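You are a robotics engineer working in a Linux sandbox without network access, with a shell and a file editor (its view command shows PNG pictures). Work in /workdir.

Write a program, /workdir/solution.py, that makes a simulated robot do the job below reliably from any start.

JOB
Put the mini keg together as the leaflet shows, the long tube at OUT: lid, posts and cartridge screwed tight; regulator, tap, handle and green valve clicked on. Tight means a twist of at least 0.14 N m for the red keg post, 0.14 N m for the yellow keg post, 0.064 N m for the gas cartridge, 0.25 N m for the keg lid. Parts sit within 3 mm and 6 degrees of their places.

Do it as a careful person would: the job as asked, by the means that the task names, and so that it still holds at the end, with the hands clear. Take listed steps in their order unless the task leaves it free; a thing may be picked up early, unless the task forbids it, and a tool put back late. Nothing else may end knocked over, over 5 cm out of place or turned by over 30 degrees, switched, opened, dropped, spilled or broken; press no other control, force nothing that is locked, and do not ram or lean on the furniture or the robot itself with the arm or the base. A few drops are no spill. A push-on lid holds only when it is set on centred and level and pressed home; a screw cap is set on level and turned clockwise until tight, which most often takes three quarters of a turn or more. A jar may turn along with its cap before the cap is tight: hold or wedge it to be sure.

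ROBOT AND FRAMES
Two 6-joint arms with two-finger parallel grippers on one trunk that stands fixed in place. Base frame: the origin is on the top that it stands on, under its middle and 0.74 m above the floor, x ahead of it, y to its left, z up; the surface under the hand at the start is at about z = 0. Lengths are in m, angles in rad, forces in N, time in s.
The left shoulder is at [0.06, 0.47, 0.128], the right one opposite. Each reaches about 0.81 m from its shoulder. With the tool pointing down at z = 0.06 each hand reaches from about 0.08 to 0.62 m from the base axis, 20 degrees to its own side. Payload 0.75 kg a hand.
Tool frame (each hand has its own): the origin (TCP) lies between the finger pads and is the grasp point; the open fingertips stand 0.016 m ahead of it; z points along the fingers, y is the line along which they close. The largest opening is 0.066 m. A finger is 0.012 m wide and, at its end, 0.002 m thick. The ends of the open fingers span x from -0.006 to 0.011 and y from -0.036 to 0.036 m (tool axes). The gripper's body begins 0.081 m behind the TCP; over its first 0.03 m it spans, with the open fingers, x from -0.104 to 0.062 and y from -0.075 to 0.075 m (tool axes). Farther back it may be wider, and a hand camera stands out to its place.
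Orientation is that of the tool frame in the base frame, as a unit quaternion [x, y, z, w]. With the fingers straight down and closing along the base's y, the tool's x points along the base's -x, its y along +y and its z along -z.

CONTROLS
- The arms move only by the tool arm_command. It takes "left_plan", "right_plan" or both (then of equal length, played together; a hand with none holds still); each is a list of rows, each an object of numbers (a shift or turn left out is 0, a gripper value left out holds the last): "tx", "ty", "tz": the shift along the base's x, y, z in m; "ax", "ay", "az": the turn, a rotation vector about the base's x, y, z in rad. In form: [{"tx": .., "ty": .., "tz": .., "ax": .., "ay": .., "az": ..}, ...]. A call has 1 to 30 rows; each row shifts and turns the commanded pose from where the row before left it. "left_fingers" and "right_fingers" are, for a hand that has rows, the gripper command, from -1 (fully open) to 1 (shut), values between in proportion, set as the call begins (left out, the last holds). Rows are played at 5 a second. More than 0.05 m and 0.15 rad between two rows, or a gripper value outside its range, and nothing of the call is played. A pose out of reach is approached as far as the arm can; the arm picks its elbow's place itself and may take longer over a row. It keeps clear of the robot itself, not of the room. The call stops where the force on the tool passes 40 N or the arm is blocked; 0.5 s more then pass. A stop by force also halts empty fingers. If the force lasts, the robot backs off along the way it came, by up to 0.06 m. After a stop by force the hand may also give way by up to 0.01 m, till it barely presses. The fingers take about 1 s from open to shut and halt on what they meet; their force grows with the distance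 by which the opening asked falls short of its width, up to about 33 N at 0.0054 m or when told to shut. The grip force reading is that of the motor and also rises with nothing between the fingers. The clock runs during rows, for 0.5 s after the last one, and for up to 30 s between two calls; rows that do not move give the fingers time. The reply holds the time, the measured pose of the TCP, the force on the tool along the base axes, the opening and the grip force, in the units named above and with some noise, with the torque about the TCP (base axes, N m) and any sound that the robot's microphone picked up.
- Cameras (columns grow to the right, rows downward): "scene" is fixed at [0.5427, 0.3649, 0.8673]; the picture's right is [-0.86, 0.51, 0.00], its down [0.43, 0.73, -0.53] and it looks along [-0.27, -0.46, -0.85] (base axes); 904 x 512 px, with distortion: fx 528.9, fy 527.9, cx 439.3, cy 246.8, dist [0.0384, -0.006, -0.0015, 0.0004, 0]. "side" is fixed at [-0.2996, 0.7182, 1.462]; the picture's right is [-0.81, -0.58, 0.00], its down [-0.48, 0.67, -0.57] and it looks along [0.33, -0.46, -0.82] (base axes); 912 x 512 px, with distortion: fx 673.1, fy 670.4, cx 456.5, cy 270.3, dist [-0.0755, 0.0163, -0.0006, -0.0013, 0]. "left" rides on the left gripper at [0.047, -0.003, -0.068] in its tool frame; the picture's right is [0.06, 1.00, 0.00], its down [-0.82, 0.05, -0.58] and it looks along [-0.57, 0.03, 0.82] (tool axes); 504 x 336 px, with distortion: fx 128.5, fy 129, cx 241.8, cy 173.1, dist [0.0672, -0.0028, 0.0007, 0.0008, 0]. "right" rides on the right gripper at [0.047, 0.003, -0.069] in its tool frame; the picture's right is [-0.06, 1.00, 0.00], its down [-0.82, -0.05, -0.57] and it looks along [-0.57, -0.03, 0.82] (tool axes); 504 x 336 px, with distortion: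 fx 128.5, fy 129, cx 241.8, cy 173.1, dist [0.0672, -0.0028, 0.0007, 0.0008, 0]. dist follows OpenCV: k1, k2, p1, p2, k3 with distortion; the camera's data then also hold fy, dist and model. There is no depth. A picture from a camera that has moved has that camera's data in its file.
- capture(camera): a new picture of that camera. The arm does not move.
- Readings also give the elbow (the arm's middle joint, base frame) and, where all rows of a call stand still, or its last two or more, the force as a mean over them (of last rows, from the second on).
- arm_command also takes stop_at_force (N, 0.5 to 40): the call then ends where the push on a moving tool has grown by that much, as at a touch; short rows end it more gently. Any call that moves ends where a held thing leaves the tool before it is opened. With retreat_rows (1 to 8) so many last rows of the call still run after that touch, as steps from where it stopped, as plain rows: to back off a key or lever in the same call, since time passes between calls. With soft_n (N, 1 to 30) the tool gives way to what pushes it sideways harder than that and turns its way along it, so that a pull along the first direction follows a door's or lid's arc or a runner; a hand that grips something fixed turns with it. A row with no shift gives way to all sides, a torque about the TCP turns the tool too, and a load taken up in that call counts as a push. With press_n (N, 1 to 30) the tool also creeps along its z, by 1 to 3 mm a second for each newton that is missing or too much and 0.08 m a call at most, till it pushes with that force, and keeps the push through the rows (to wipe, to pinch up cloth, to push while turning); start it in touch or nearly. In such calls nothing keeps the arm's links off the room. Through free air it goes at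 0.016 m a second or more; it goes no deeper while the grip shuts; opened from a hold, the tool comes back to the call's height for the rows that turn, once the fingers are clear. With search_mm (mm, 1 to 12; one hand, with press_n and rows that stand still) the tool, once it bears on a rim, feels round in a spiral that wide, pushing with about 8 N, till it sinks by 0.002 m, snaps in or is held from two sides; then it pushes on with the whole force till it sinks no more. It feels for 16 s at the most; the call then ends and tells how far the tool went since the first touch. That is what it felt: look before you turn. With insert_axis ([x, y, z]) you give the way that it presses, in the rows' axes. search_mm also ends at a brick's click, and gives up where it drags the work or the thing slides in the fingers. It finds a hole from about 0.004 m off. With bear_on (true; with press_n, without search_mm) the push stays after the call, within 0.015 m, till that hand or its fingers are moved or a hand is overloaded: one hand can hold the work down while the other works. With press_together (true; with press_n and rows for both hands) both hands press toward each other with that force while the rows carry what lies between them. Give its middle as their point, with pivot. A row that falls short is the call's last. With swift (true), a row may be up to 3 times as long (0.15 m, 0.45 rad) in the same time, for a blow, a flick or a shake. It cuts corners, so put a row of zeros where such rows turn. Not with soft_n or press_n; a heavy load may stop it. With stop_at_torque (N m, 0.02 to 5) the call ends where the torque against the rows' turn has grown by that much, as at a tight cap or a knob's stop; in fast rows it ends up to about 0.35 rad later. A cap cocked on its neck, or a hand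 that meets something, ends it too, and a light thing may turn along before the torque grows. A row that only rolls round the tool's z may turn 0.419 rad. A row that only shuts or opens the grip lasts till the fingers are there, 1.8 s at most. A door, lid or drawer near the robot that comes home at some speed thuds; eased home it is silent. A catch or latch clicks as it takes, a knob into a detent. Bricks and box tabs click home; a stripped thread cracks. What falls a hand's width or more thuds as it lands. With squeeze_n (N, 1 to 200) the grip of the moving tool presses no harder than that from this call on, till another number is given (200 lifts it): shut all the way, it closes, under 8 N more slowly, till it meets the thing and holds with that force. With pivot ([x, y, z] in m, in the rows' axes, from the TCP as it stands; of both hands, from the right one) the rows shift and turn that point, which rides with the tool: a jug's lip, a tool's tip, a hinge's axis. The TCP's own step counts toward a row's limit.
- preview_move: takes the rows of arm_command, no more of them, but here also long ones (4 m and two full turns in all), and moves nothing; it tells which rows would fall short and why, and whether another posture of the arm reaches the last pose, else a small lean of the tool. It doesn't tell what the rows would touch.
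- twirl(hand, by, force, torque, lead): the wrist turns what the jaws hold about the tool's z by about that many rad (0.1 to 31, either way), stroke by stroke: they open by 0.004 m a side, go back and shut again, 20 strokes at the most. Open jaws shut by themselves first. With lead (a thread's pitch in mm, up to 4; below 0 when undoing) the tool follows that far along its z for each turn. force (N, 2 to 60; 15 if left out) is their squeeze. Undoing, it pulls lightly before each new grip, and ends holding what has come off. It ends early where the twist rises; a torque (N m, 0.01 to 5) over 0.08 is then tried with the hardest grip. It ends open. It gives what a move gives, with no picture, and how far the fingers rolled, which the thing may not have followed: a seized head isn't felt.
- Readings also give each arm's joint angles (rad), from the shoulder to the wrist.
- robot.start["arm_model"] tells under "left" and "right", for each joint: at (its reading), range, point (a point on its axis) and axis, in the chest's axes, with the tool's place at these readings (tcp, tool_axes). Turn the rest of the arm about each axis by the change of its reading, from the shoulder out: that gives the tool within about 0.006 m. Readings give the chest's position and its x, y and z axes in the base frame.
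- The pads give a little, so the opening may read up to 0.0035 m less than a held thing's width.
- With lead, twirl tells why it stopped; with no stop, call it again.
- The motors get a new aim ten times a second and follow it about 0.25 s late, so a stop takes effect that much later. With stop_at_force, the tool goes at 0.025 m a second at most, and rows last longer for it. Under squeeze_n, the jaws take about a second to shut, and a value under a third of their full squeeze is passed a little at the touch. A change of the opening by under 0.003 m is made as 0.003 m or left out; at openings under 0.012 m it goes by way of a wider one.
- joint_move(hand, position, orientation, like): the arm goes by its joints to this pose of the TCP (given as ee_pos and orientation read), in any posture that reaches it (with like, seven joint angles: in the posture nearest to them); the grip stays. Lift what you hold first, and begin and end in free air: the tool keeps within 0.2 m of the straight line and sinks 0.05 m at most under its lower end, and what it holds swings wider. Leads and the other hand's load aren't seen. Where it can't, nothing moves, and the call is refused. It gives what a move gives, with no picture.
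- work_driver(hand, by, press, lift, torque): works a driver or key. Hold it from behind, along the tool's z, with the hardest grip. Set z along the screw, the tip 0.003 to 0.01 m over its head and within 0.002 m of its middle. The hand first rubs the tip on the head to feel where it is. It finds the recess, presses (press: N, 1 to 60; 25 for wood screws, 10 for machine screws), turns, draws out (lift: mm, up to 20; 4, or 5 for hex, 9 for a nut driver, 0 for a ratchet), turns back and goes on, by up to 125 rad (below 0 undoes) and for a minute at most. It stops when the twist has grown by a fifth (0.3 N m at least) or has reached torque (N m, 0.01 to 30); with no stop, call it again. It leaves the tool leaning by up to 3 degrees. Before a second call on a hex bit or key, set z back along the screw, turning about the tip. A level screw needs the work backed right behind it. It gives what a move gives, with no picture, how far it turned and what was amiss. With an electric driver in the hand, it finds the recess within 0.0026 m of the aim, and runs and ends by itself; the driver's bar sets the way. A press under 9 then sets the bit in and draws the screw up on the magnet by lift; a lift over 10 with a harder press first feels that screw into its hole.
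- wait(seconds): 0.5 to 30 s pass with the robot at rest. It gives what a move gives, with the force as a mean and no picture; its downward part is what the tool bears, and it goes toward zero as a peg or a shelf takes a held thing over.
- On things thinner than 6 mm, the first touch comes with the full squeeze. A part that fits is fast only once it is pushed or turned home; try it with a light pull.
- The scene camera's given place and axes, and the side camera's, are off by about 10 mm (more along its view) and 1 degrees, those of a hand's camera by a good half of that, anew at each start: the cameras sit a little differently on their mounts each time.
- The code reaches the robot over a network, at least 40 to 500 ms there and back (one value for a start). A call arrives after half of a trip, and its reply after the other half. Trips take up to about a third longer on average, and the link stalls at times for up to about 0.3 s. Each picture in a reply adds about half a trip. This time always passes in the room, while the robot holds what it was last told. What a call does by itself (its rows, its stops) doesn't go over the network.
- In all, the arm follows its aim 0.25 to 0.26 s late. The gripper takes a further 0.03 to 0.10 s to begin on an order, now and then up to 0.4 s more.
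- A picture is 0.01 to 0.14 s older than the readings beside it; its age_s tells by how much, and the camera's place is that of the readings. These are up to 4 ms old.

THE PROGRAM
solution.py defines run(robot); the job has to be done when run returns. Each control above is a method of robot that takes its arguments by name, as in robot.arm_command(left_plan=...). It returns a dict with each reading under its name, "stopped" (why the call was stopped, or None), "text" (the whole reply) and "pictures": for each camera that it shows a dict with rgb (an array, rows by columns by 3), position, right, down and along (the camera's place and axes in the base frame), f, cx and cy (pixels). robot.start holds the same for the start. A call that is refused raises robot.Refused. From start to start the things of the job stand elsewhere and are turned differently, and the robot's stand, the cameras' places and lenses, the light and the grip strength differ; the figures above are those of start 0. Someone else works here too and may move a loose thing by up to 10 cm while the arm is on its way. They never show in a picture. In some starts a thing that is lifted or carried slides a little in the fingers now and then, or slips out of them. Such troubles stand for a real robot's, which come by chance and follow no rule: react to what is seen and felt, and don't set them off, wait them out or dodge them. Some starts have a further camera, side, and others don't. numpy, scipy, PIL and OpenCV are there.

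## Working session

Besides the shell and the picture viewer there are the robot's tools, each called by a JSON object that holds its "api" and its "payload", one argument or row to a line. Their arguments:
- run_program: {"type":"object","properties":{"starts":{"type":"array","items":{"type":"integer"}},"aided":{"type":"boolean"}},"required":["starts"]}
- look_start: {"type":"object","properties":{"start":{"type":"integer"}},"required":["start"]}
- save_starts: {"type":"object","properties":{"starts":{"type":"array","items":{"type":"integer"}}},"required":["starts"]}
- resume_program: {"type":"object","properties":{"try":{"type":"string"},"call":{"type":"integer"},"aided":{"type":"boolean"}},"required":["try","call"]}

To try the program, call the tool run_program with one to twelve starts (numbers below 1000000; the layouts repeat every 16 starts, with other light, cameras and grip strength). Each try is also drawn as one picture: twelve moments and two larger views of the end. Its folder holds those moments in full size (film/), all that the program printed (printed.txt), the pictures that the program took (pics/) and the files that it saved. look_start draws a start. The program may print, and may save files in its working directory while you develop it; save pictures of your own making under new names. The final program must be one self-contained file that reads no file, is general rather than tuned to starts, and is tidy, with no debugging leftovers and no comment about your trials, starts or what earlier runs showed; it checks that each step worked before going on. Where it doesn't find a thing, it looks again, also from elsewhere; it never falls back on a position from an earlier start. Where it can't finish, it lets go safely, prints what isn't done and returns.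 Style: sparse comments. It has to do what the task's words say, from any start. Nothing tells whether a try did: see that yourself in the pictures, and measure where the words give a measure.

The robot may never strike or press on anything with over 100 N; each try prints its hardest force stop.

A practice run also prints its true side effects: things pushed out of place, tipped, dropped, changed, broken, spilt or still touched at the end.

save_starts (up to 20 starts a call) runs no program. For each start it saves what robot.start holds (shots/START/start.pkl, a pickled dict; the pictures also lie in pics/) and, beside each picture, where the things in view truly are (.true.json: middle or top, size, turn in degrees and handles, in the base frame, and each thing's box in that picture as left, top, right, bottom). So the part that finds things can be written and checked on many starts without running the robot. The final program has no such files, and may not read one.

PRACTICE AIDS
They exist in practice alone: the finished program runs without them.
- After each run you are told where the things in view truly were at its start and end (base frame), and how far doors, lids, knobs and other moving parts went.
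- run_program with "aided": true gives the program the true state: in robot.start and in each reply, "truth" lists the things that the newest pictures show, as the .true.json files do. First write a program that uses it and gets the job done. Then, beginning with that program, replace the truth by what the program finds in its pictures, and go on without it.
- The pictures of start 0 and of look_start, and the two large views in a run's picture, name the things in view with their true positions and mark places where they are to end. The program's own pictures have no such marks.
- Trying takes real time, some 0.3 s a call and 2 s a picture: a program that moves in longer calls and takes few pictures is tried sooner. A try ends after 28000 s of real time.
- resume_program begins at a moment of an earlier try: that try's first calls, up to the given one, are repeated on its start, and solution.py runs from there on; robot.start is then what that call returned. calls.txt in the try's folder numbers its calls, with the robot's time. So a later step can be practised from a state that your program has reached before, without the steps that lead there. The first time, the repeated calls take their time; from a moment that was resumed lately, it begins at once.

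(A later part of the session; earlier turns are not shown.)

```bash
cd /workdir && cat src/60_survey.py src/65_scene.py src/70_plan.py
```

```text
# ---------------------------------------------------------------- getting to know the scene

def home_angles(arm):
    return np.array([arm.facing * 0.25, -0.45, 1.75, 0., 1.55, 0.])


def park(arm):
    if effort(arm.q, home_angles(arm)) > 0.3:
        arm.travel(home_angles(arm), rest=0)


def learn_mount(arm):
    for attempt in range(4):
        picture = arm.look()
        picture.free[:] = 1
        mount, score = find_mount(picture, arm.told_mount, arm.opening)
        if score > 0.7:
            arm.seen_mount = mount
            return
        arm.travel(home_angles(arm) + [0.3 * attempt * arm.facing, 0.2, -0.1, 0, 0, 0], rest=2)
    raise Trouble(f'the {arm.side} camera does not show its fingers')


def first_sight(arm, guesses):
    for x, y in guesses:
        q, _ = viewpoints(arm, np.array([x, y, DECK * MM]), (0.19, 0.22), range(-60, 31, 15))
        if len(q):
            arm.travel(q[np.argmin(effort(q, arm.q) + 4 * np.abs(q[:, 4] - 1.3))], rest=2)
            picture = arm.look()
            fit = spot_keg(picture)
            if fit.score > 0.35 and fit.count > 150:
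                return picture, fit
    raise Trouble('the keg was not found')


def learn_arm(world, arm, sights, keg, count=10):
    """Looks at the keg from postures that lie far apart and fits the arm's errors to that."""
    arms = world.arms[:world.arms.index(arm) + 1]
    own = [sights[-1][0].q]
    calibrate(arms, sights, keg)
    for k in range(count):
        q, _ = viewpoints(arm, keg.middle, (0.14, 0.17, 0.21), range(-75, 46, 15))
        novelty = effort(q[:, None], np.array(own)).min(1)
        arm.travel(q[np.argmax(np.minimum(novelty, 0.8 + 0.5 * k) - 0.25 * effort(q, arm.q))], rest=2)
        picture = arm.look()
        own.append(picture.q)
        fits = [fit_keg(picture, keg.pose, r) for r in ((8, 6, 4, 3, 2, 1.5), (4, 3, 2, 1.5))]
        fit = max(fits + [spot_keg(picture)] if k < 4 else fits, key=lambda fit: fit.score)
        if fit.score > 0.3:
            sights.append((picture, fit))
            calibrate(arms, sights, keg)
    for k, (picture, _) in enumerate(sights):
        picture.arm.place_camera(picture)
        sights[k] = picture, fit_keg(picture, keg.pose, (3, 2, 1.5))
    return calibrate(arms, sights, keg)


def flat_pose(T):
    return frame(turn(Z, np.arctan2(T[1, 0], T[0, 0])), T[:3, 3] * [1, 1, 0])


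def get_ready(world):
    unknown = obstacle('unseen', box((0, -700, 0), (700, 700, 140)), box((480, -700, 0), (700, 700, 300)))
    world.things.append(unknown)
    for arm in world.arms:
        learn_mount(arm)
    park(world.arms[1])
    sights, keg = [], None
    for arm in world.arms:
        guesses = [keg.middle[:2]] * 2 if keg else [(0.3, -0.1), (0.3, -0.3), (0.3, 0.05)]
        sights.append(first_sight(arm, guesses))
        if keg is None:
            keg = Thing(KEG, flat_pose(sights[0][1].pose))
            world.things.append(keg)
        miss = learn_arm(world, arm, sights, keg)
        note(arm.side, 'calib', np.median(miss), miss.max(), len(miss), min(f.score for _, f in sights))
        park(arm)
    return keg, unknown


def survey(world, keg, arms, low, high, most, enough=2.2, distances=(0.26, 0.3), room=0.03):
    """Pictures of a patch of the table, taken till every spot was seen well from several places."""
    spots = grid(np.arange(low[0], high[0], 0.025), np.arange(low[1], high[1], 0.025), [0.01])
    spots = spots[np.min([t.distance(spots) for t in world.things if t.kind.name != 'unseen'], axis=0) > 0.01]
    targets = grid(*(np.linspace(a, b, int((b - a) / 0.11) + 3)[1:-1] for a, b in zip(low, high)), [0])
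    seen, pictures = np.zeros(len(spots)), []
    for arm in arms:
        park(world.other(arm))
        lens = arm.look()
        q = np.vstack([viewpoints(arm, target, distances, (-20, 0, 20), room, headings=9)[0]
                       for target in targets])
        gains = []
        for lens.pose in arm.tool(q) @ arm.mount():
            way = spots - lens.eye
            behind = KEG_BULK.hit(carry(inverse(keg.pose), lens.eye), unit(way)) < norm(way)
            gains.append((lens.shows(lens.project(spots)) & ~behind) * (0.3 / norm(way)) ** 2
                         * ramp(-unit(way)[:, 2], 0.6, 0.85))
        gains, taken = np.array(gains).reshape(-1, len(spots)), [arm.q + 9]
        own = norm(spots - arm.shoulder) < norm(spots - world.other(arm).shoulder) + 0.1
        for _ in range(most if len(q) else 0):
            want = np.maximum(enough - seen, 0) * (own | (arm is arms[-1]))
            fresh = ramp(effort(q[:, None], np.array(taken)).min(1), 0, 0.8)
            worth = np.minimum(gains, want) @ want * fresh
            k = np.argmax(worth / (2.5 + effort(q, arm.q)))
            if worth[k] < 6:
                break
            arm.travel(q[k], rest=2)
            pictures.append(arm.look())
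            seen += gains[k]
            taken.append(q[k])
        park(arm)
    return pictures


def close_views(world, point, count=3):
    """Pictures of a point from nearby, from sides that lie apart."""
    blockers, options = blockers_of(world.things), []
    for arm in world.arms:
        q, eyes = viewpoints(arm, point, (0.14, 0.17), (-45, -30, -15, 0, 15, 30), 0.02)
        free = [not hidden(eye, point + ring(0.012, 5, 0.012), [b for b in blockers if b[0] is KEG.bodies]).any()
                for eye in eyes]
        options.append((arm, q[free], eyes[free]))
    arm, q, eyes = max(options, key=lambda o: len(o[1]) * (1.5 if effort(o[0].q, home_angles(o[0])) > 0.3 else 1))
    park(world.other(arm))
    pictures = []
    for _ in range(count if len(q) else 0):
        apart = np.min([angle_between(eyes - point, p.eye - point) for p in pictures] + [np.full(len(q), 0.8)], axis=0)
        arm.travel(q[np.argmax(apart - 0.1 * effort(q, arm.q) - 3 * norm(eyes - point))], rest=2, opening=WIDE)
        pictures.append(arm.look())
    return pictures
# ---------------------------------------------------------------- keeping track of things

SURE, POSSIBLE = 0.4, 0.28
KEG_DOUBT = np.array([0.004, 0.004, 0.002, 0.01, 0.01, 0.03])


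def note(*words):
    pass


def shown(name, picture, *fits):
    pass


class Scene:
    """Where the keg, the parts and everything around them are."""

    def __init__(self, world):
        self.world, self.seated, self.doubted = world, [], []
        self.keg, unknown = get_ready(world)
        pictures = survey(world, self.keg, world.arms, WORK_LOW, WORK_HIGH, 10)
        world.things.append(Thing(LEAFLET, find_leaflet(pictures, self.keg).pose))
        world.things += find_other_kit(pictures)
        world.things.remove(unknown)
        ground = Ground(pictures, WORK_LOW, WORK_HIGH, keg=self.keg)
        for kind in BLOCKS:
            world.things += find_block(kind, ground, world.things)
        world.things += find_parts(PARTS, ground, world.things, 0.2)
        for part in sorted(self.loose(), key=lambda part: part.middle[1]):
            part = self.look_near(part.kind, part.middle, part)
            if part and part.score < SURE:
                world.things.remove(part)
        for kind in self.missing():
            self.search(kind, ground)

    def missing(self):
        kinds = list(PARTS)
        for part in self.loose() + self.seated:
            kinds.remove(part.kind)
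        return kinds

    def loose(self, kind=None):
        return [thing for thing in self.world.things if isinstance(thing.kind, Part)
                and thing not in self.seated and kind in (None, thing.kind)]

    def near(self, point, without=(), reach=0.15):
        return [t for t in self.world.things if t not in without and t.distance(point) < reach]

    def keg_edges(self, picture, T):
        things = [(KEG, T)] + [(part.kind, T @ part.seat) for part in self.seated]
        blockers = [(kind.bodies, pose) for kind, pose in things] + picture.loads
        found = [edge_points(picture, kind.bodies, pose, blockers[:k] + blockers[k + 1:], 2.5 if k else 4)
                 for k, (kind, pose) in enumerate(things)]
        return np.vstack([P for P, _ in found]), np.vstack([t for _, t in found])

    def sight_keg(self, pictures, point=KEG.middle, reach=0.02):
        """The keg's pose as the pictures show it, best near a point of the keg."""
        T = self.keg.pose
        fits = [Fit(pictures, self.keg_edges, T, point, KEG_DOUBT, reaches)
                for reaches in ((3, 2, 1.5), (8, 5, 3, 2, 1.5))]
        fit = max(fits, key=lambda fit: fit.score)
        if fit.score < 0.45:
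            moves = frame(p=grid(span(reach, 0.002), span(reach, 0.002), [0]))
            T = likeliest(pictures, functools.partial(rim_of_keg, spacing=6), T, moves)[0]
            for start in likeliest(pictures, self.keg_edges, T, T @ spin(span(45, 1) * DEG) @ inverse(T), 1):
                moved = Fit(pictures, self.keg_edges, start, point, KEG_DOUBT, (3, 2, 1.5))
                fit = moved if moved.score > fit.score + 0.03 else fit
        note('keg', fit.score, fit.count, difference(self.keg.pose, fit.pose, fit.about) * 1e3)
        if fit.score < 0.22 or fit.count < 30:
            raise Trouble('the keg is not where it was')
        self.keg.pose = flat_pose(fit.pose)
        for part in self.seated:
            part.pose = self.keg.pose @ part.seat
        return fit.pose

    def register(self, pictures, point):
        """The keg's pose in the last picture, and the pictures that show it, made to agree on it."""
        kegs = {}
        for picture in pictures:
            try:
                kegs[picture] = self.sight_keg([picture], point)
            except Trouble:
                if picture is pictures[-1]:
                    raise
        for picture, keg in kegs.items():
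            picture.pose = kegs[pictures[-1]] @ inverse(keg) @ picture.pose
        return kegs[pictures[-1]], list(kegs)

    def find_keg(self, arm):
        """Looks down on the whole keg, which may have been moved."""
        park(self.world.other(arm))
        q, _ = viewpoints(arm, self.keg.middle, (0.18, 0.22), range(-45, 16, 15), 0.025)
        if len(q):
            arm.travel(q[np.argmin(effort(q, arm.q) + 2 * np.abs(q[:, 4] - 1.3))], rest=2)
        self.sight_keg([arm.look()], reach=0.11)

    def spot(self, kind, pictures, place, reach, without=None):
        """The best guess at a part round a place, on the table or on the keg."""
        known = [thing for thing in self.world.things if thing is not without]
        low, high = np.maximum(place[:2] - reach, WORK_LOW - 0.05), np.minimum(place[:2] + reach, WORK_HIGH + 0.05)
        found = find_parts([kind], Ground(pictures, low, high, keg=self.keg), known, POSSIBLE)
        if place[2] > DECK * MM:
            middle = self.keg.middle[:2]
            for level, reach in ((DECK * MM, 0.085), (LID_TOP * MM, 0.03)):
                found += find_parts([kind], Ground(pictures, middle - reach, middle + reach, level), known, POSSIBLE)
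        return max(found, key=lambda guess: guess.score, default=None)

    def look_near(self, kind, place, old=None):
        """Looks closely for a part at or near a place; what it finds replaces old."""
        for _ in range(3):
            pictures = close_views(self.world, place)
            guess = self.spot(kind, pictures, place, 0.04, old)
            if not guess or guess.score < SURE:
                guess = self.spot(kind, pictures, place, 0.14, old)
            if old:
                self.world.things.remove(old)
            if not guess:
                note('look', kind.name, place * 1e3, 'NOTHING')
                return None
            guess.score = refit(guess, pictures, blockers_of(self.near(guess.middle)))
            note('look', kind.name, place * 1e3, guess.score, guess.middle * 1e3, guess.pose[2, 2], guess)
            shown('look', pictures[-1], (kind, guess.pose))
            self.world.things.append(guess)
            if norm((guess.middle - place)[:2]) < 0.035:
                break
            old, place = guess, guess.middle
        return guess

    def find_again(self, part):
        """Looks for a part where it was last. A poor find, or a spot that keeps failing, is dropped."""
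        found = self.look_near(part.kind, part.middle, part)
        if found:
            self.doubted += [found.middle] * int(part.taken_from is None and norm(found.middle - part.middle) < 0.004)
            if self.trust(found) < SURE:
                self.world.things.remove(found)

    def trust(self, part):
        return part.score - 0.06 * sum(norm(place - part.middle) < 0.008 for place in self.doubted)

    def search(self, kind, ground=None):
        """Looks for a part all over the table, anew unless its pictures are given, and on the keg."""
        note('SEARCH', kind.name)
        things, places, seen = self.world.things, [], []
        if not ground:
            pictures = survey(self.world, self.keg, self.world.arms, WORK_LOW, WORK_HIGH, 10)
            ground, places = Ground(pictures, WORK_LOW, WORK_HIGH, keg=self.keg), [self.keg.middle + 0.01 * UP]
        for place in [guess.middle for guess in find_parts([kind] * 3, ground, things, 0.2)] + places:
            part = self.look_near(kind, place)
            if part and self.trust(part) > SURE:
                return part
            if part:
                things.remove(part)
                seen.append(part)
        if seen:
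            things.append(max(seen, key=self.trust))
            return things[-1]
# ---------------------------------------------------------------- choosing grasps

HEADINGS = np.arange(24) * 15 * DEG
LEANS = np.arange(-23, 25) * 7.5 * DEG
DEPTHS = np.array([13.5, 11., 8.]) * MM
PAD = np.array([(TIP[0] / MM + x, 0.2 + 0.097 * (16 - z), z) for z in np.arange(16, -30, -2.5)
                for x in np.linspace(min(-6, 0.36 * z - 10.3), max(6, 8.2 - 0.2 * z), 7)]) * MM
BACK_OFF, PLAY, RELEASE = 0.028, 0.014, 0.008


class Grasps:
    """All ways to hold a kind of part, by grip, heading, lean and depth.

    The last grip takes the part by its two ends, which only serves to move it on the table."""

    def __init__(self, kind):
        grips = np.vstack([kind.grips, [kind.height / 2, kind.height, 0]])
        index = grid(*(np.arange(len(a)) for a in (grips, HEADINGS, LEANS, DEPTHS)))
        self.shape = tuple(index.max(0) + 1)
        height, self.width, aside = grips[index[:, 0]].T
        heading, self.lean, self.depth = HEADINGS[index[:, 1]], LEANS[index[:, 2]], DEPTHS[index[:, 3]]
        self.by_ends = index[:, 0] == len(kind.grips)
        self.point = np.stack([aside * np.sin(heading), -aside * np.cos(heading), height], 1)
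        self.axes = turn(X, self.by_ends * np.pi / 2) @ turn(Z, heading)
        self.tool = (frame(self.axes, self.point) @ tool_frame(np.zeros(3), 0., self.lean)
                     @ shift(-TIP[0], 0, -self.depth))
        self.fits = ~self.by_ends | (np.abs(np.sin(heading)) < 0.01) & kind.round & (0.02 < kind.height < 0.056)
        part = Thing(kind, np.eye(4))
        for width in np.unique(self.width[self.fits]):
            own = self.fits & (self.width == width)
            tools = self.tool[own]
            gaps = part.distance(carry(tools, both_fingers(PAD, width))).reshape(len(tools), 2, -1).min(2)
            clear = (part.distance(carry(tools, BODY_BALLS[:, :3])) > BODY_BALLS[:, 3]).all(1)
            self.fits[own] = ((gaps > -0.3 * MM) & (gaps < 1.2 * MM)).all(1) & clear
        self.cost = 0.5 * (self.depth - DEPTHS[-1]) / (DEPTHS[0] - DEPTHS[-1]) + self.by_ends


@functools.lru_cache(None)
def grasps_of(kind):
    return Grasps(kind)


def posture_cost(arm, q):
    """Grows near the ends of the joints' ranges, with the arm stretched and the forearm rolled."""
    q = q - arm.facing * np.eye(6)[0]
    return (3 * ramp(np.minimum(q - JOINT_LOW, JOINT_HIGH - q).min(-1), 0.25, 0) ** 2
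            + 2 * ramp(q[..., 2], 1.1, 0.45) ** 2 + 0.3 * np.abs(q[..., 3]))


def access_cost(arm, tools, widths, play, ways, ignore):
    """How awkward it is to work at these frames, with the fingers from widths to play wider.

    The hand also has to shift by each of the ways."""
    q = arm.solve(np.array([tools] + [frame(p=way) @ tools for way in ways]))
    cost = np.where(arm.reaches(q).all(0), posture_cost(arm, q).max(0), np.inf)
    ignore = [*ignore, arm.world.other(arm)]
    tips = np.flatnonzero(norm(hand_balls(0)[:, :3] - TIP) < 0.02)
    for width in np.unique(widths):
        own = np.flatnonzero(np.isfinite(cost) & (widths == width))
        if len(own):
            centres, radii = arm.balls(q[:, own], min(width + play, WIDE))
            ends = np.concatenate([centres[:, :, tips], arm.balls(q[:1, own], width)[0][:, :, tips]])
            near = arm.world.room(ends, radii[tips], arm, ignore).min(0)
            far = arm.world.room(np.delete(centres, tips, 2), np.delete(radii, tips), arm, ignore).min(0)
            cost[own] += np.where((near > -MM) & (far > MM),
                                  8 * ramp(near, 2.5 * MM, -MM) ** 2 + 6 * ramp(far, 14 * MM, 0) ** 2, np.inf)
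    return cost


def grounded(world, part):
    """The part's pose with the error in its height taken out, and how far it must rise to be free."""
    low = carry(part.pose, part.kind.skin)[:, 2].min()
    for thing in world.things:
        for hole in carry(thing.pose, thing.kind.holes):
            if norm(hole - part.pose[:3, 3]) < 0.008:
                return shift(z=hole[2] - low) @ part.pose, thing.middle[2] - hole[2] + 0.012
    level = min((0, DECK * MM, LID_TOP * MM), key=lambda level: abs(level - low))
    return shift(z=(level - low) * (abs(level - low) < 0.01)) @ part.pose, 0.03 if level else 0.015


def play_at(arm, part, tools, widths, rise):
    """The costs of taking a part at these frames, and the fingers' play: less if it lies hemmed in."""
    ways = [-BACK_OFF * tools[:, :3, 2], UP * rise]
    wide = access_cost(arm, tools, widths, PLAY, ways, [part])
    if wide.min(initial=np.inf) > 3:
        narrow = access_cost(arm, tools, widths, RELEASE, ways, [part]) + 1.5
        if narrow.min(initial=np.inf) < wide.min(initial=np.inf):
            return narrow, RELEASE
    return wide, PLAY


def pick_costs(arm, part):
    grasps = grasps_of(part.kind)
    pose, rise = grounded(arm.world, part)
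    tools = pose @ grasps.tool
    cost = np.full(len(tools), np.inf)
    own = grasps.fits & (tools[:, 2, 2] < -0.15) & (np.abs(tools[:, 2, 1]) < 0.55)
    cost[own] = (play_at(arm, part, tools[own], grasps.width[own], rise)[0]
                 + grasps.cost[own] + 4 * np.abs(tools[own, 2, 1]))
    return cost.reshape(grasps.shape)


def place_costs(arm, kind, seat, rise, play, ignore):
    """By the hand's heading at the seat.

    Leaning a little to the camera's side shows the seat best; a stretched arm misses a fine fit."""
    grasps = grasps_of(kind)
    own = ~grasps.by_ends & (np.abs(grasps.lean) < 91 * DEG)
    tools, cost = seat @ grasps.tool[own], np.full(len(own), np.inf)
    ways = [-BACK_OFF * tools[:, :3, 2], UP * rise]
    foot = carry(inverse(grasps.tool[own] @ arm.mount()), np.zeros(3))
    stretch = ramp(np.nan_to_num(arm.solve(tools)[:, 2]), 1.4, 0.7)
    cost[own] = (access_cost(arm, tools, grasps.width[own], RELEASE, ways, ignore)
                 + 1.5 * (grasps.lean[own] - 0.2) ** 2 + 8 * ramp(-foot[:, 1] / foot[:, 2], 0.7, 1.2) ** 2
                 + 6 * MM / play * stretch ** 2)
    return cost.reshape(grasps.shape)


class Plan:
    """One of a kind's grasps, for an arm; yaw is how the part will be turned at its seat."""

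    def __init__(self, arm, kind, index, cost, yaw=0.):
        grasps = grasps_of(kind)
        k = np.ravel_multi_index(index, grasps.shape)
        self.arm, self.cost, self.yaw = arm, cost, yaw
        self.tool, self.point, self.lean = grasps.tool[k], grasps.point[k], grasps.lean[k]
        self.width, self.axes, self.depth = grasps.width[k], grasps.axes[k], grasps.depth[k]
        self.opening = min(self.width + PLAY, WIDE)


def cheapest(plans):
    return min(plans, key=lambda plan: plan.cost)


def best_grasp(arm, kind, costs):
    return Plan(arm, kind, np.unravel_index(costs.argmin(), costs.shape), costs.min())


def best_transfer(arm, kind, pick, place, yaw_cost):
    steps = np.arange(len(HEADINGS))
    total = pick[:, :, None] + place[:, None] + yaw_cost[steps - steps[:, None]][..., None, None]
    grip, taken, put, lean, depth = np.unravel_index(total.argmin(), total.shape)
    return Plan(arm, kind, (grip, taken, lean, depth), total.min(), HEADINGS[put - taken])


def free_spots(world, part, count=2):
    """For each arm, roomy places on the table that it reaches with ease."""
    xs, ys = np.arange(0.14, 0.5, 0.01), np.arange(-0.5, 0.24, 0.01)
    cells = grid(xs, ys, [0.01]).reshape(len(xs), -1, 3)
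    room = np.min([thing.distance(cells) for thing in world.things if thing is not part], axis=0)
    spots = []
    for arm in world.arms:
        ease = np.minimum(room, 0.11) - 0.3 * np.abs(norm((cells - arm.shoulder)[..., :2]) - 0.38)
        spots += [cells[k] * [1, 1, 0] for k in peaks(ease, count, 8) if room[k] > 0.035]
    return spots


def on_table(kind, T):
    """The pose T moved to stand on the table at the origin."""
    return shift(*-carry(T, kind.middle)[:2], -carry(T, kind.skin)[:, 2].min()) @ T


def table_poses(world, part, lying):
    """Free places to stand a part on, and to lay it in the way of one pose."""
    kind = part.kind
    rests = [np.eye(4)] if lying[2, 2] > 0.95 else [on_table(kind, lying), np.eye(4)][:1 + int(kind.stands)]
    return [frame(p=spot) @ spin(yaw) @ rest for spot in free_spots(world, part) for rest in rests
            for yaw in ([0] if kind.round and rest[2, 2] > 0.95 else HEADINGS[::3])]


def way_round(world, part, picks, places, yaw_cost):
    """Total cost, grasp and new pose for first moving a part to where it is better taken from."""
    start, kind, ways = part.pose, part.kind, [(np.inf, None, None)]
    for part.pose in table_poses(world, part, kind.rests[0] if start[2, 2] < -0.7 else start):
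        again = {arm: pick_costs(arm, part) for arm in world.arms}
        first = cheapest(best_grasp(arm, kind, picks[arm] + again[arm]) for arm in again)
        second = cheapest(best_transfer(arm, kind, again[arm], places[arm], yaw_cost) for arm in again)
        ways.append((first.cost + min(second.cost, 40), first, part.pose))
    part.pose = start
    return min(ways, key=lambda way: way[0])


def best_stroke(arm, part, height, width):
    """A grasp for screwing a part in, at the start of the longest arc that the hand can turn."""
    best = Plan(arm, part.kind, (0, 0, 0, 0), np.inf)
    best.width, best.opening, best.point = width, min(width + PLAY, WIDE), UP * height
    for lean in span(25, 5) * DEG:
        tools = tool_frame(best.point, HEADINGS, lean) @ shift(z=-DEPTHS[1])
        costs = np.tile(access_cost(arm, part.pose @ tools, np.full(len(tools), width), PLAY,
                                    [UP * 0.012, UP * -0.003], [part]), 2)
        for last, count in itertools.product(range(len(tools)), range(3, len(tools))):
            cost = costs[last:last + count].max() + 30 / count + 8 * abs(lean)
            if cost < best.cost:
                best.cost, best.lean, best.arc = cost, lean, HEADINGS[count - 1]
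                best.tool = tools[(last + count - 1) % len(tools)]
    return best
```

```bash
cd /workdir && cat src/80_handle.py src/85_steps.py src/90_run.py
```

```text
# ---------------------------------------------------------------- handling parts

HELD_DOUBT = np.array([1.1 * MM, 0.3 * MM, 1.1 * MM, 0.015, 0.02, 0.05])
SLID_DOUBT = np.array([4 * MM, 0.3 * MM, 4 * MM, 0.015, 0.15, 0.05])


class Hands(Scene):
    """Takes parts up and sets them down."""

    def sight_load(self, pictures):
        """Checks how the part lies in the fingers of the hand that took the last picture.

        The farther a slide, the more clearly it has to show to be believed."""
        arm, tool, both = pictures[-1].arm, pictures[-1].tool, len(pictures) > 1
        kind, plan = arm.load.kind, arm.plan
        T, about = tool @ plan.grip, carry(plan.grip, plan.point)
        edges = edges_of(kind, blockers_of(self.near(T[:3, 3], [arm.load], 0.03)))
        axes = T[:3, :3] @ plan.axes
        doubt = np.sqrt(HELD_DOUBT * SLID_DOUBT) if both else HELD_DOUBT
        fit = Fit(pictures, edges, T, plan.point, doubt, (2.5, 2, 1.5), axes, (0.1 * MM, 0.001))
        x, z, tilt = grid(span(9, 1.5) * MM, span(9, 1.5) * MM, span(24, 3) * DEG).T
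        moves = tool @ shift(x, 0, z) @ frame(turn(Y, tilt), about) @ frame(p=-about) @ inverse(tool)
        slid = max((Fit(pictures, edges, T, plan.point, SLID_DOUBT, (2, 1.5, 1.5), axes, start=start)
                    for start in likeliest(pictures, edges, T, moves)), key=lambda fit: fit.score)
        note('load', len(pictures), fit.score, difference(plan.grip, inverse(tool) @ fit.pose, about) * 1e3,
             'slid', slid.score, difference(plan.grip, inverse(tool) @ slid.pose, about) * 1e3, arm.opening * 1e3)
        way = norm(carry(slid.pose, kind.skin) - carry(fit.pose, kind.skin)).mean() / MM
        if slid.score > max(fit.score, 0.1) * (1 + (0.12 if both else 0.2) * (1 + way)):
            fit = slid
            note('SLID', way)
        arm.grip = inverse(tool) @ fit.pose
        return fit

    def recheck(self, part, pictures):
        before = part.pose  # dev
        score = refit(part, pictures, blockers_of(self.near(part.middle, [part], 0.05)))
        note('fit', score, difference(before, part.pose, part.middle) * 1e3)
        shown('pick', pictures[-1], (part.kind, part.pose))
        if score < POSSIBLE:
            raise Trouble(f'the {part.kind.name} is not where it was')

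    def close_in(self, part, plan):
        """Brings the open fingers round a part, looking at it on the way."""
        arm, pictures = plan.arm, []
        blockers = blockers_of(self.near(part.middle, [part], 0.05))

        def look():
            pictures.append(arm.look())
            self.recheck(part, pictures)
            return part.pose @ plan.tool

        goal = part.pose @ plan.tool
        aside = arm.solve(goal @ frame(p=ring(0.04, 8, -0.05)[2:7]))
        aside = aside[arm.reaches(aside, 0.02)]
        eyes = (arm.tool(aside) @ arm.mount())[:, :3, 3]
        free = [not hidden(eye, part.middle + ring(0.008, 4), blockers).any() for eye in eyes]
        aside = aside[free][arm.room(aside[free]) > 0.012] if any(free) else []
        if len(aside):
            arm.travel(aside[effort(aside, arm.q).argmin()], 2, plan.opening)
            goal = look()
        arm.travel(arm.solve(arm.within_reach(goal @ shift(z=-BACK_OFF))), 2, plan.opening)
        arm.slide(look() @ shift(z=-0.01), rest=2)
        goal = look()
        arm.settle(goal @ shift(z=-0.01), TIP, 0.7 * MM, 2 * MM, 2)
        arm.slide(goal, rest=2)
        arm.settle(goal, TIP, 0.7 * MM, 1 * MM, 2)

    def grip(self, part, plan, squeeze):
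        arm = plan.arm
        arm.set_fingers(0, squeeze)
        note('shut', arm.opening * 1e3, plan.width * 1e3, arm.read('grasp_force'))
        if not -5.5 * MM < arm.opening - plan.width < 2.5 * MM:
            raise Trouble(f'the fingers missed the {part.kind.name}')
        grip = inverse(arm.pose) @ part.pose
        plan.grip = shift(y=-carry(grip, plan.point)[1]) @ grip
        plan.held, part.taken_from = arm.opening, part.pose
        arm.load, arm.grip, arm.plan = part, plan.grip, plan

    def pick(self, part, plan):
        arm = plan.arm
        park(self.world.other(arm))
        pose, rise = grounded(self.world, part)
        plan.opening = min(plan.width + play_at(arm, part, pose[None] @ plan.tool, np.array([plan.width]), rise)[1], WIDE)
        self.close_in(part, plan)
        self.grip(part, plan, part.kind.squeeze)
        arm.slide(arm.within_reach(shift(z=rise + 0.01) @ arm.pose), rest=2)
        picture = arm.look()  # dev
        shown('held', picture, (part.kind, self.sight_load([picture]).pose))  # dev: self.sight_load([arm.look()])

    def let_go(self, arm):
        part = arm.load
        part.pose = arm.pose @ arm.grip
        arm.load = None
        arm.set_fingers(arm.plan.width + RELEASE)
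        arm.withdraw(BACK_OFF)

    def put_down(self, arm, pose):
        arm.travel(arm.solve(arm.within_reach(shift(z=0.025) @ pose @ inverse(arm.grip))), 2)
        self.sight_load([arm.look()])
        low = carry(pose, arm.load.kind.skin)[:, 2].min()
        arm.slide(arm.within_reach(shift(z=-low) @ pose @ inverse(arm.grip)), step=0.005, rest=2)
        self.let_go(arm)

    def set_aside(self, arm):
        part, plan = arm.load, arm.plan
        poses = np.array(table_poses(self.world, part, part.taken_from))
        costs = access_cost(arm, poses @ inverse(arm.grip), np.full(len(poses), plan.width), PLAY,
                            [UP * 0.025], [part])
        self.put_down(arm, poses[costs.argmin()] if np.isfinite(costs.min()) else part.taken_from)

    def free_hand(self, arm, rise=0.02):
        """After a mishap: notes whether the hand has lost its part, and backs it away from things."""
        arm.relax()
        part = arm.load
        if part and arm.opening < 2.5 * MM:
            part.pose, arm.load = arm.pose @ arm.grip, None
            over_keg = norm((part.middle - self.keg.middle)[:2]) < 0.09 and part.middle[2] > DECK * MM / 2
            part.pose = shift(z=over_keg * DECK * MM + 0.01 - part.middle[2]) @ part.pose
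        if arm.load:
            arm.slide(arm.within_reach(shift(z=rise) @ arm.pose), rest=2)
        elif arm.room(arm.q) < 0.02:
            arm.set_fingers(min(arm.opening + PLAY, WIDE))
            arm.withdraw(BACK_OFF)

    def choose(self, part, places, yaw_cost):
        """The best grasp that also serves at the seat; the part is moved first where that helps."""
        arms, kind = self.world.arms, part.kind
        for moves_left in (2, 1, 0):
            picks = {arm: pick_costs(arm, part) for arm in arms}
            plan = cheapest(best_transfer(arm, kind, picks[arm], places[arm], yaw_cost) for arm in arms)
            note('====', kind.name, plan.arm.side, 'cost', plan.cost, 'lean', plan.lean / DEG, 'depth', plan.depth * 1e3,
                 'at', plan.point * 1e3, 'yaw', plan.yaw / DEG)
            if plan.cost < 7 or not moves_left:
                break
            cost, first, pose = way_round(self.world, part, picks, places, yaw_cost)
            if not cost + 2 < plan.cost:
                break
            note('relay', cost, first.cost, first.arm.side, first.lean / DEG, pose[:3, 3] * 1e3)
            self.pick(part, first)
            self.put_down(first.arm, pose)
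        if not np.isfinite(plan.cost):
            raise Trouble(f'no way to take the {kind.name}')
        return plan
# ---------------------------------------------------------------- putting parts on

class Thread:
    """Pitch (mm) and turns of a thread; where the part is held (height and width, mm); the
    squeeze and the push on it (N); and the twist at which it counts as tight (N m)."""

    def __init__(self, pitch, turns, height, width, squeeze, push, twist):
        self.pitch, self.height, self.width = np.array([pitch, height, width]) * MM
        self.turns, self.squeeze, self.push, self.twist = turns, squeeze, push, twist


class Step:
    """A part's seat on the keg (x, z) and the way there, in mm.

    Counted from the seat, the part is free at clear, meets the narrow fit at mouth, has surely
    entered it at inside, is let go at lift and then stands at rest."""

    def __init__(self, kind, x, z, play, heights, thread=None, click=False):
        self.kind, self.seat, self.thread, self.click = kind, shift(x * MM, 0, z * MM), thread, click
        self.clear, self.mouth, self.inside, self.lift, self.rest = np.array(heights) * MM
        self.play = play * MM


POST_THREAD = Thread(1.5, 3, 28, 17.4, 200, 2, 0.14)
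STEPS = [
    Step(GASKET, 0, 112, 2, (14, 14, 18, 13, 0)),
    Step(LID, 0, 118, 1.2, (8, 8, 6.7, 4, 4), Thread(2, 2, 10, 53.6, 28, 6, 0.25)),
    Step(VALVE, 0, 125.5, 1.5, (6.5, 6.5, 9, 3.5, 3.5), click=True),
    Step(SHORT_TUBE, -PORT_X, 90, 0.9, (34, 34, 29, 22, 0)),
    Step(LONG_TUBE, PORT_X, 20, 0.9, (104, 104, 99, 24, 0)),
    Step(POPPET, -PORT_X, 120, 0.6, (7, 7, 5, 0, 0)),
    Step(POPPET, PORT_X, 120, 0.6, (7, 7, 5, 0, 0)),
    Step(RED_POST, -PORT_X, 112.7, 1.2, (32, 11.3, 8.3, 4.5, 4.5), POST_THREAD),
    Step(YELLOW_POST, PORT_X, 112.7, 1.2, (32, 11.3, 8.3, 4.5, 4.5), POST_THREAD),
    Step(REGULATOR, -PORT_X, 128, 0.7, (17.5, 17.5, 12, 1, 1), click=True),
    Step(TAP, PORT_X, 128, 0.7, (17.5, 17.5, 12, 1, 1), click=True),
    Step(CARTRIDGE, -PORT_X, 159, 0.8, (9, 9, 5.5, 3, 3), Thread(1, 3, 31, 17.8, 22, 2, 0.064)),
    Step(HANDLE, PORT_X, 158.5, 1.2, (10.5, 10.5, 6, 1.5, 1.5), click=True)]
SPOTS = grid(span(4, 0.25), span(4, 0.25), [0]) * MM
SEAT_DOUBT = np.array([0.7 * MM, 0.7 * MM, 1 * MM, 0.03, 0.03, 0.05])
ATTEMPTS, PECKS, LIGHT = 7, 16, 6.


class Bench(Hands):
    """Puts the parts on the keg."""

    part = witness = None

    def watch(self, arm, step, home):
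        """Brings the other hand to where its camera sees the seat from another side; gives that arm."""
        other, seat = self.world.other(arm), home @ arm.grip
        point, above = carry(seat, UP * step.mouth), shift(z=step.mouth + 0.004)
        q, eyes = viewpoints(other, point, (0.13, 0.15, 0.18, 0.22, 0.27), range(-75, 31, 10), 0.02, 36)
        tools = [arm.pose, shift(z=step.lift) @ home, arm.within_reach(home @ shift(z=-BACK_OFF))]
        centres, radii = arm.balls(arm.solve(np.array(tools)), arm.plan.width + RELEASE)
        marks = np.vstack([carry(seat, ring(step.kind.foot + MM, 8, step.mouth + z)) for z in (0.001, 0.005, 0.009)])
        blockers = blockers_of(self.near(point, [arm.load], 0.1)) + [(hand_hulls(arm.opening), above @ home)]
        own = (above @ home @ arm.mount())[:3, 3]
        worth = np.sin(angle_between(eyes - point, own - point)) / norm(eyes - point) * ramp(unit(eyes - point)[:, 2], 0, 0.3)
        options = []
        for k in np.argsort(-worth)[:150]:
            balls, sizes = other.balls(q[k])
            if np.nanmin(norm(balls[:, None, None] - centres) - sizes[:, None, None] - radii) > 0.03:
                seen = 1 - hidden(eyes[k], marks, blockers).mean()
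                options.append((worth[k] * seen - 0.15 * effort(q[k], other.q), k))
        for value, k in sorted(options, reverse=True)[:3]:
            note('watch', value, (eyes[k] - point) * 1e3, angle_between(eyes[k] - point, own - point) / DEG)
            try:
                other.travel(q[k], rest=2)
                return other
            except Trouble:
                other.relax()

    def both_looks(self, arm):
        return [eye.look() for eye in (self.witness, arm) if eye]

    def aim(self, arm):
        """Looks at the held part and the keg; gives the tool frame that has the part in its seat."""
        if abs(arm.opening - arm.plan.held) > 3 * MM:
            raise Trouble(f'the {arm.load.kind.name} has slipped')
        seat = arm.load.seat
        keg, pictures = self.register(self.both_looks(arm), seat[:3, 3])
        load = self.sight_load(pictures)  # dev: self.sight_load(pictures)
        for picture in pictures: shown('aim' + picture.arm.side[0], picture, (arm.load.kind, load.pose), (KEG, keg))
        return frame((flat_pose(keg) @ seat)[:3, :3], carry(keg, seat[:3, 3])) @ inverse(arm.grip)

    def hover(self, arm, step):
        self.witness, home = None, self.keg.pose @ arm.load.seat @ inverse(arm.grip)
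        arm.travel(arm.solve(arm.within_reach(shift(z=step.clear + 0.02) @ home)), 2)
        self.witness = self.watch(arm, step, home)
        arm.slide(shift(z=step.clear + 0.008) @ self.aim(arm), step=0.004, rest=2, learn=0.8)
        if step.clear > step.mouth:
            home = self.aim(arm)
            self.centre(arm, carry(home, arm.grip[:3, 3]) + UP * (step.clear + 0.004), 0.7 * MM)
            arm.slide(shift(z=step.mouth - step.clear + 0.003) @ arm.pose, step=0.005, rest=2, learn=0.5)

    def centre(self, arm, spot, within):
        """Brings the held part's foot to a spot, leaving the hand turned as it is."""
        foot = arm.grip[:3, 3]
        arm.dip(foot, spot[2])
        return arm.settle(frame(p=spot - carry(arm.pose, foot)) @ arm.pose, foot, within, 1.5 * MM)

    def lower(self, arm, step, level):
        """Lets the held part down under a light push; level is the height of its seat."""
        depth = step.lift if step.kind is GASKET else max(step.rest, step.mouth - 0.009) - 0.002
        arm.dip(arm.grip[:3, 3], level + depth, LIGHT)
        if step.kind is VALVE:
            arm.feel_in(22)

    def insert(self, arm, step):
        """Sets the held part into its fit. After each miss the likeliest untried spot is next."""
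        odds, presses = (1 + (norm(SPOTS) / MM) ** 2) ** -2, 0
        hits = np.exp(-(norm(SPOTS[:, None] - SPOTS) / (step.play + 0.3 * MM)) ** 2)
        for _ in range(PECKS):
            home = self.aim(arm)
            if angle_between((arm.pose @ arm.grip)[:3, 2], UP) > (1.5 if step.kind is LONG_TUBE else 3) * DEG:
                note('upright', angle_between((arm.pose @ arm.grip)[:3, 2], UP) / DEG)
                arm.slide(shift(z=step.mouth + 0.007) @ home, step=0.004, rest=2, learn=0.5)
            aside, foot = SPOTS[(hits @ odds).argmax()], arm.grip[:3, 3]
            seat = carry(home, foot)
            self.centre(arm, seat + aside + UP * (step.mouth + 0.003), 0.3 * MM)
            before = carry(arm.pose, foot) - seat  # dev
            self.lower(arm, step, seat[2])
            landed = carry(arm.pose, foot) - seat
            note('try', aside[:2] * 1e3, 'from', before * 1e3, 'to', landed * 1e3, 'mouth', step.mouth * 1e3, arm.read('wrist_force'), landed[2] < step.inside)
            if landed[2] < step.inside and (self.click(arm) if step.click else self.entered(arm, step)):
                return self.sink(arm, seat + UP * step.lift)
            presses += step.click and landed[2] < step.inside
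            odds = odds * (1 - 0.8 * np.exp(-(norm(SPOTS - landed * [1, 1, 0]) / (step.play + 0.3 * MM)) ** 2))
            arm.dip(foot, seat[2] + step.mouth + 0.007)
            if presses > 2:
                break
        raise Trouble(f'the {step.kind.name} does not go in')

    def entered(self, arm, step):
        """Whether a second look also shows the held part's foot down in the fit."""
        home = self.aim(arm)
        off = carry(arm.pose, arm.grip[:3, 3]) - carry(home, arm.grip[:3, 3])
        note('IN seen', off * 1e3)
        return off[2] < step.inside + 1.2 * MM and norm(off[:2]) < 0.007

    def sink(self, arm, spot):
        """Takes the foot of a tube that has found its port on down to a spot."""
        start = arm.pose
        way = carry(start, arm.grip[:3, 3])[2] - spot[2]
        for down in np.linspace(0, way, int(way / 0.025) + 2)[1:] if way > 0.006 else ():
            arm.slide(shift(z=-down) @ start, step=0.005, rest=2, learn=0.5)
            note('sink', (arm.pose[:3, 3] - start[:3, 3]) * 1e3, arm.read('wrist_force'))
        arm.relax()

    def click(self, arm):
        """Presses harder and harder, and once more after the snap."""
        q = arm.q
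        for force in (10, 15, 20, 25, 29, 33):
            snapped = self.world.snaps
            arm.press(q, arm.grip[:3, 3], force)
            note('press', force, arm.read('wrist_force'))
            if snapped:
                break
        arm.relax()
        return self.world.snaps

    def pat(self, arm):
        """Pushes the gasket down round the neck with the tips of the open fingers."""
        down = frame(arm.pose[:3, :3], self.keg.middle + UP * 0.005) @ frame(p=-TIP)
        arm.set_fingers(0.045)
        arm.slide(shift(z=0.02) @ down, rest=2)
        arm.settle(shift(z=0.02) @ down, TIP, 1 * MM, 2 * MM, 2)
        arm.slide(down, step=0.004, rest=2)
        note('pat', (arm.pose[:3, 3] - down[:3, 3]) * 1e3, arm.read('wrist_force'))
        arm.withdraw(BACK_OFF)

    def sits(self, part, step, pictures, felt=False):
        """Whether the pictures show a part standing in its seat, and not what it would hide there.

        felt: it was felt to go in, which for a tube is better proof than the little that shows."""
        kind = part.kind
        keg, pictures = self.register(pictures, part.seat[:3, 3])
        T = keg @ part.seat @ shift(z=step.rest)

        def covered(picture, keg):
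            P, t = self.keg_edges(picture, keg)
            behind = hidden(picture.eye, P, [(kind.bodies, T)])
            return P[behind], t[behind]

        blockers = blockers_of(self.near(T[:3, 3], [part], 0.05))
        fit = Fit(pictures, edges_of(kind, blockers), T, kind.middle, SEAT_DOUBT, (2, 1.5), slack=VIEW_SLACK)
        bare = Fit(pictures, covered, keg, part.seat[:3, 3], SEAT_DOUBT / 3, (1.5,))
        score = merit(kind, fit, pictures, blockers) - 0.55 * bare.score
        note('sits', kind.name, score, bare.score, len(pictures), difference(T, fit.pose, fit.about) * 1e3)
        for picture in pictures[-2:]: shown('sits' + picture.arm.side[0], picture, (kind, fit.pose))
        if kind in (SHORT_TUBE, LONG_TUBE):
            return score > (0.03 if felt else 0.12)
        return score > (0.13 if kind is POPPET else 0.26)

    def mark_seated(self, part, step):
        if step.thread:
            part.seat = part.seat @ shift(z=step.rest)
        part.turns, part.torques, part.firm, part.tight = 0., [0.04], 0, not step.thread
        part.pose = self.keg.pose @ part.seat
        self.seated.append(part)

    def screw(self, part, step):
        """Turns a part clockwise, stroke by stroke, till the torque shows that it is tight."""
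        thread, facing = step.thread, part.pose[:3, :3]
        plan = cheapest(best_stroke(arm, part, thread.height, thread.width) for arm in self.world.arms)
        if not np.isfinite(plan.cost):
            raise Trouble(f'no way to turn the {part.kind.name}')
        arm = plan.arm
        note('stroke', arm.side, plan.cost, plan.arc / DEG, plan.lean / DEG)
        park(self.world.other(arm))
        self.close_in(part, plan)
        while True:
            start, axis = part.pose @ plan.tool, part.pose[:3, 3]
            way_left = part.seat[2, 3] - step.seat[2, 3]

            def sunk(angle):
                return min(thread.pitch * angle / (2 * np.pi), way_left)

            def turned(angles):
                q = arm.solve(np.array([nudged(start, np.r_[0, 0, -sunk(a), 0, 0, -a], axis) for a in angles]))
                if not arm.reaches(q, -0.1).all():
                    raise Trouble('out of reach')
                return q

            self.grip(part, plan, thread.squeeze)
            arm.load = None
            angle = self.stroke(arm, part, plan.arc, thread, turned)
            part.seat = step.seat if part.tight else shift(z=-sunk(angle)) @ part.seat
            arm.relax()
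            arm.set_fingers(plan.opening)
            if part.tight:
                break
            if part.turns > thread.turns + 1.5:
                raise Trouble(f'the {part.kind.name} does not get tight')
            arm.follow(turned(np.linspace(angle, 0, int(angle / 0.14) + 2)), rest=2)
            picture = arm.look()
            self.sight_keg([picture], part.seat[:3, 3])
            part.pose = frame(facing, part.pose[:3, 3])
            self.recheck(part, [picture])
            arm.settle(part.pose @ plan.tool, UP * DEPTHS[1], 0.6 * MM, 1.5 * MM, 3)
        arm.withdraw(BACK_OFF)
        self.find_keg(arm)

    def stroke(self, arm, part, arc, thread, turned):
        """Turns the held part through an arc, or till the twist stays well above that of tight."""
        angle, opening = 0., arm.opening
        log = []  # dev
        while angle < arc - 0.05 and not part.tight:
            near_end = part.turns > thread.turns - 0.25
            way = np.linspace(angle, min(angle + (0.14 if part.firm else 0.25 if near_end else 0.5), arc), 7)
            path = turned(way)
            stopped = arm.follow(path[1:], rest=0, force=thread.push, stop_at_torque=1.6 * thread.twist)
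            angle = way[-1]
            if stopped:
                angle = np.interp(arm.q[5], path[:, 5], way)
                arm.follow(turned(angle + np.arange(1, 5) * 0.03), rest=0, force=thread.push)
                angle += 0.12
            part.turns += (angle - way[0]) / (2 * np.pi)
            part.torques.append(arm.read('torque')[2])
            twist = (part.torques[-1] - np.median(part.torques)) / thread.twist
            slipped = arm.opening < opening - 2.5 * MM
            firm = twist > (1.35 if near_end else 2.4) or (stopped or slipped) and part.turns > thread.turns
            part.firm = part.firm + 1 if firm else 0
            part.tight = part.firm > 1 or near_end and twist > 2.4
            log.append(f'{"S" * int(stopped)}{"X" * int(slipped)}{part.torques[-1] * 100:.0f}/{arm.read("wrist_force")[2]:.0f}')  # dev
            if slipped:
                break
        note('stroke', ' '.join(log), arm.opening * 1e3, 'turns', part.turns, part.tight)
        return angle

    def take(self, part, step):
        """Picks a part up in a way that serves at its seat; gives the arm."""
        arms, kind = self.world.arms, part.kind
        seat = self.keg.pose @ step.seat @ shift(z=step.lift)
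        places = {arm: place_costs(arm, kind, seat, step.clear - step.lift + 0.016, step.play, [part]) for arm in arms}
        plan = self.choose(part, places, (HEADINGS != 0) * (0. if kind.round else 15.))
        part.seat = step.seat @ spin(plan.yaw)
        self.pick(part, plan)
        return plan.arm

    def attempt(self, step):
        if not self.part:
            parts = self.loose(step.kind) or [self.search(step.kind)]
            if parts == [None]:
                raise Trouble(f'the {step.kind.name} was not found')
            self.part = max(parts, key=lambda part: part.middle[1])
            self.part.seat = step.seat
        part = self.part
        if part not in self.seated:
            arm = next((arm for arm in self.world.arms if arm.load), None) or self.take(part, step)
            self.hover(arm, step)
            self.insert(arm, step)
            self.let_go(arm)
            if step.kind is GASKET:
                self.pat(arm)
            if not step.click and not self.sits(part, step, self.both_looks(arm), felt=True):
                raise Trouble(f'the {part.kind.name} is not in its seat')
            self.mark_seated(part, step)
        if not part.tight:
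            self.screw(part, step)

    def recover(self, step, keep):
        """Frees the hands and looks where the keg and the part now are. keep: go on with a held part."""
        part, arms = self.part, self.world.arms
        seat = self.keg.pose @ step.seat
        for arm in arms:
            if arm.load and step.click and self.world.snaps:
                self.let_go(arm)
            foot = carry(arm.pose, arm.grip[:3, 3]) - seat[:3, 3] if arm.load else np.ones(3)
            self.free_hand(arm, max(0.02, step.clear + 0.01 - foot[2]) if norm(foot[:2]) < 0.02 else 0.02)
        arm = max(arms, key=lambda arm: effort(arm.q, home_angles(arm)) + 9 * bool(arm.load))
        if arm.load and not (keep and abs(arm.opening - arm.plan.held) < 3 * MM):
            self.set_aside(arm)
        self.find_keg(arm)
        if part in self.seated and not part.tight and part.turns < 0.5:
            self.seated.remove(part)
            part.seat = step.seat
        if not part or arm.load or part in self.seated:
            return
        if step.click and self.world.snaps:
            return self.mark_seated(part, step)
        seat = self.keg.pose @ part.seat
        if norm((part.middle - seat[:3, 3])[:2]) < 0.04 and self.sits(
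                part, step, close_views(self.world, carry(seat, UP * part.kind.height))):
            part.pose = self.keg.pose @ part.seat @ shift(z=step.rest)
            if not step.click:
                self.mark_seated(part, step)
        else:
            self.find_again(part)
            self.part = None

    def complete(self, step):
        self.part, self.world.snaps = None, 0
        for failures in range(ATTEMPTS):
            try:
                if failures:
                    self.recover(step, failures % 2)
                return self.attempt(step)
            except MISHAPS as trouble:  # dev: except MISHAPS:
                note('TROUBLE', trouble)
                if failures == ATTEMPTS - 1:
                    raise
def clear_away(world, bench):
    """Sets down whatever is still held and takes both hands away."""
    for arm in world.arms:
        try:
            if bench:
                bench.free_hand(arm)
            if arm.load:
                bench.set_aside(arm)
            park(arm)
        except MISHAPS as trouble:
            print(f'The {arm.side} hand could not be cleared: {trouble}')


def run(robot):
    world, bench, left = World(robot), None, list(STEPS)
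    try:
        bench = Bench(world)
        while left:
            bench.complete(left[0])
            left.pop(0)
    except MISHAPS as trouble:
        print(f'Stopped: {trouble}. Not done:', ', '.join(step.kind.name for step in left))
    clear_away(world, bench)
```

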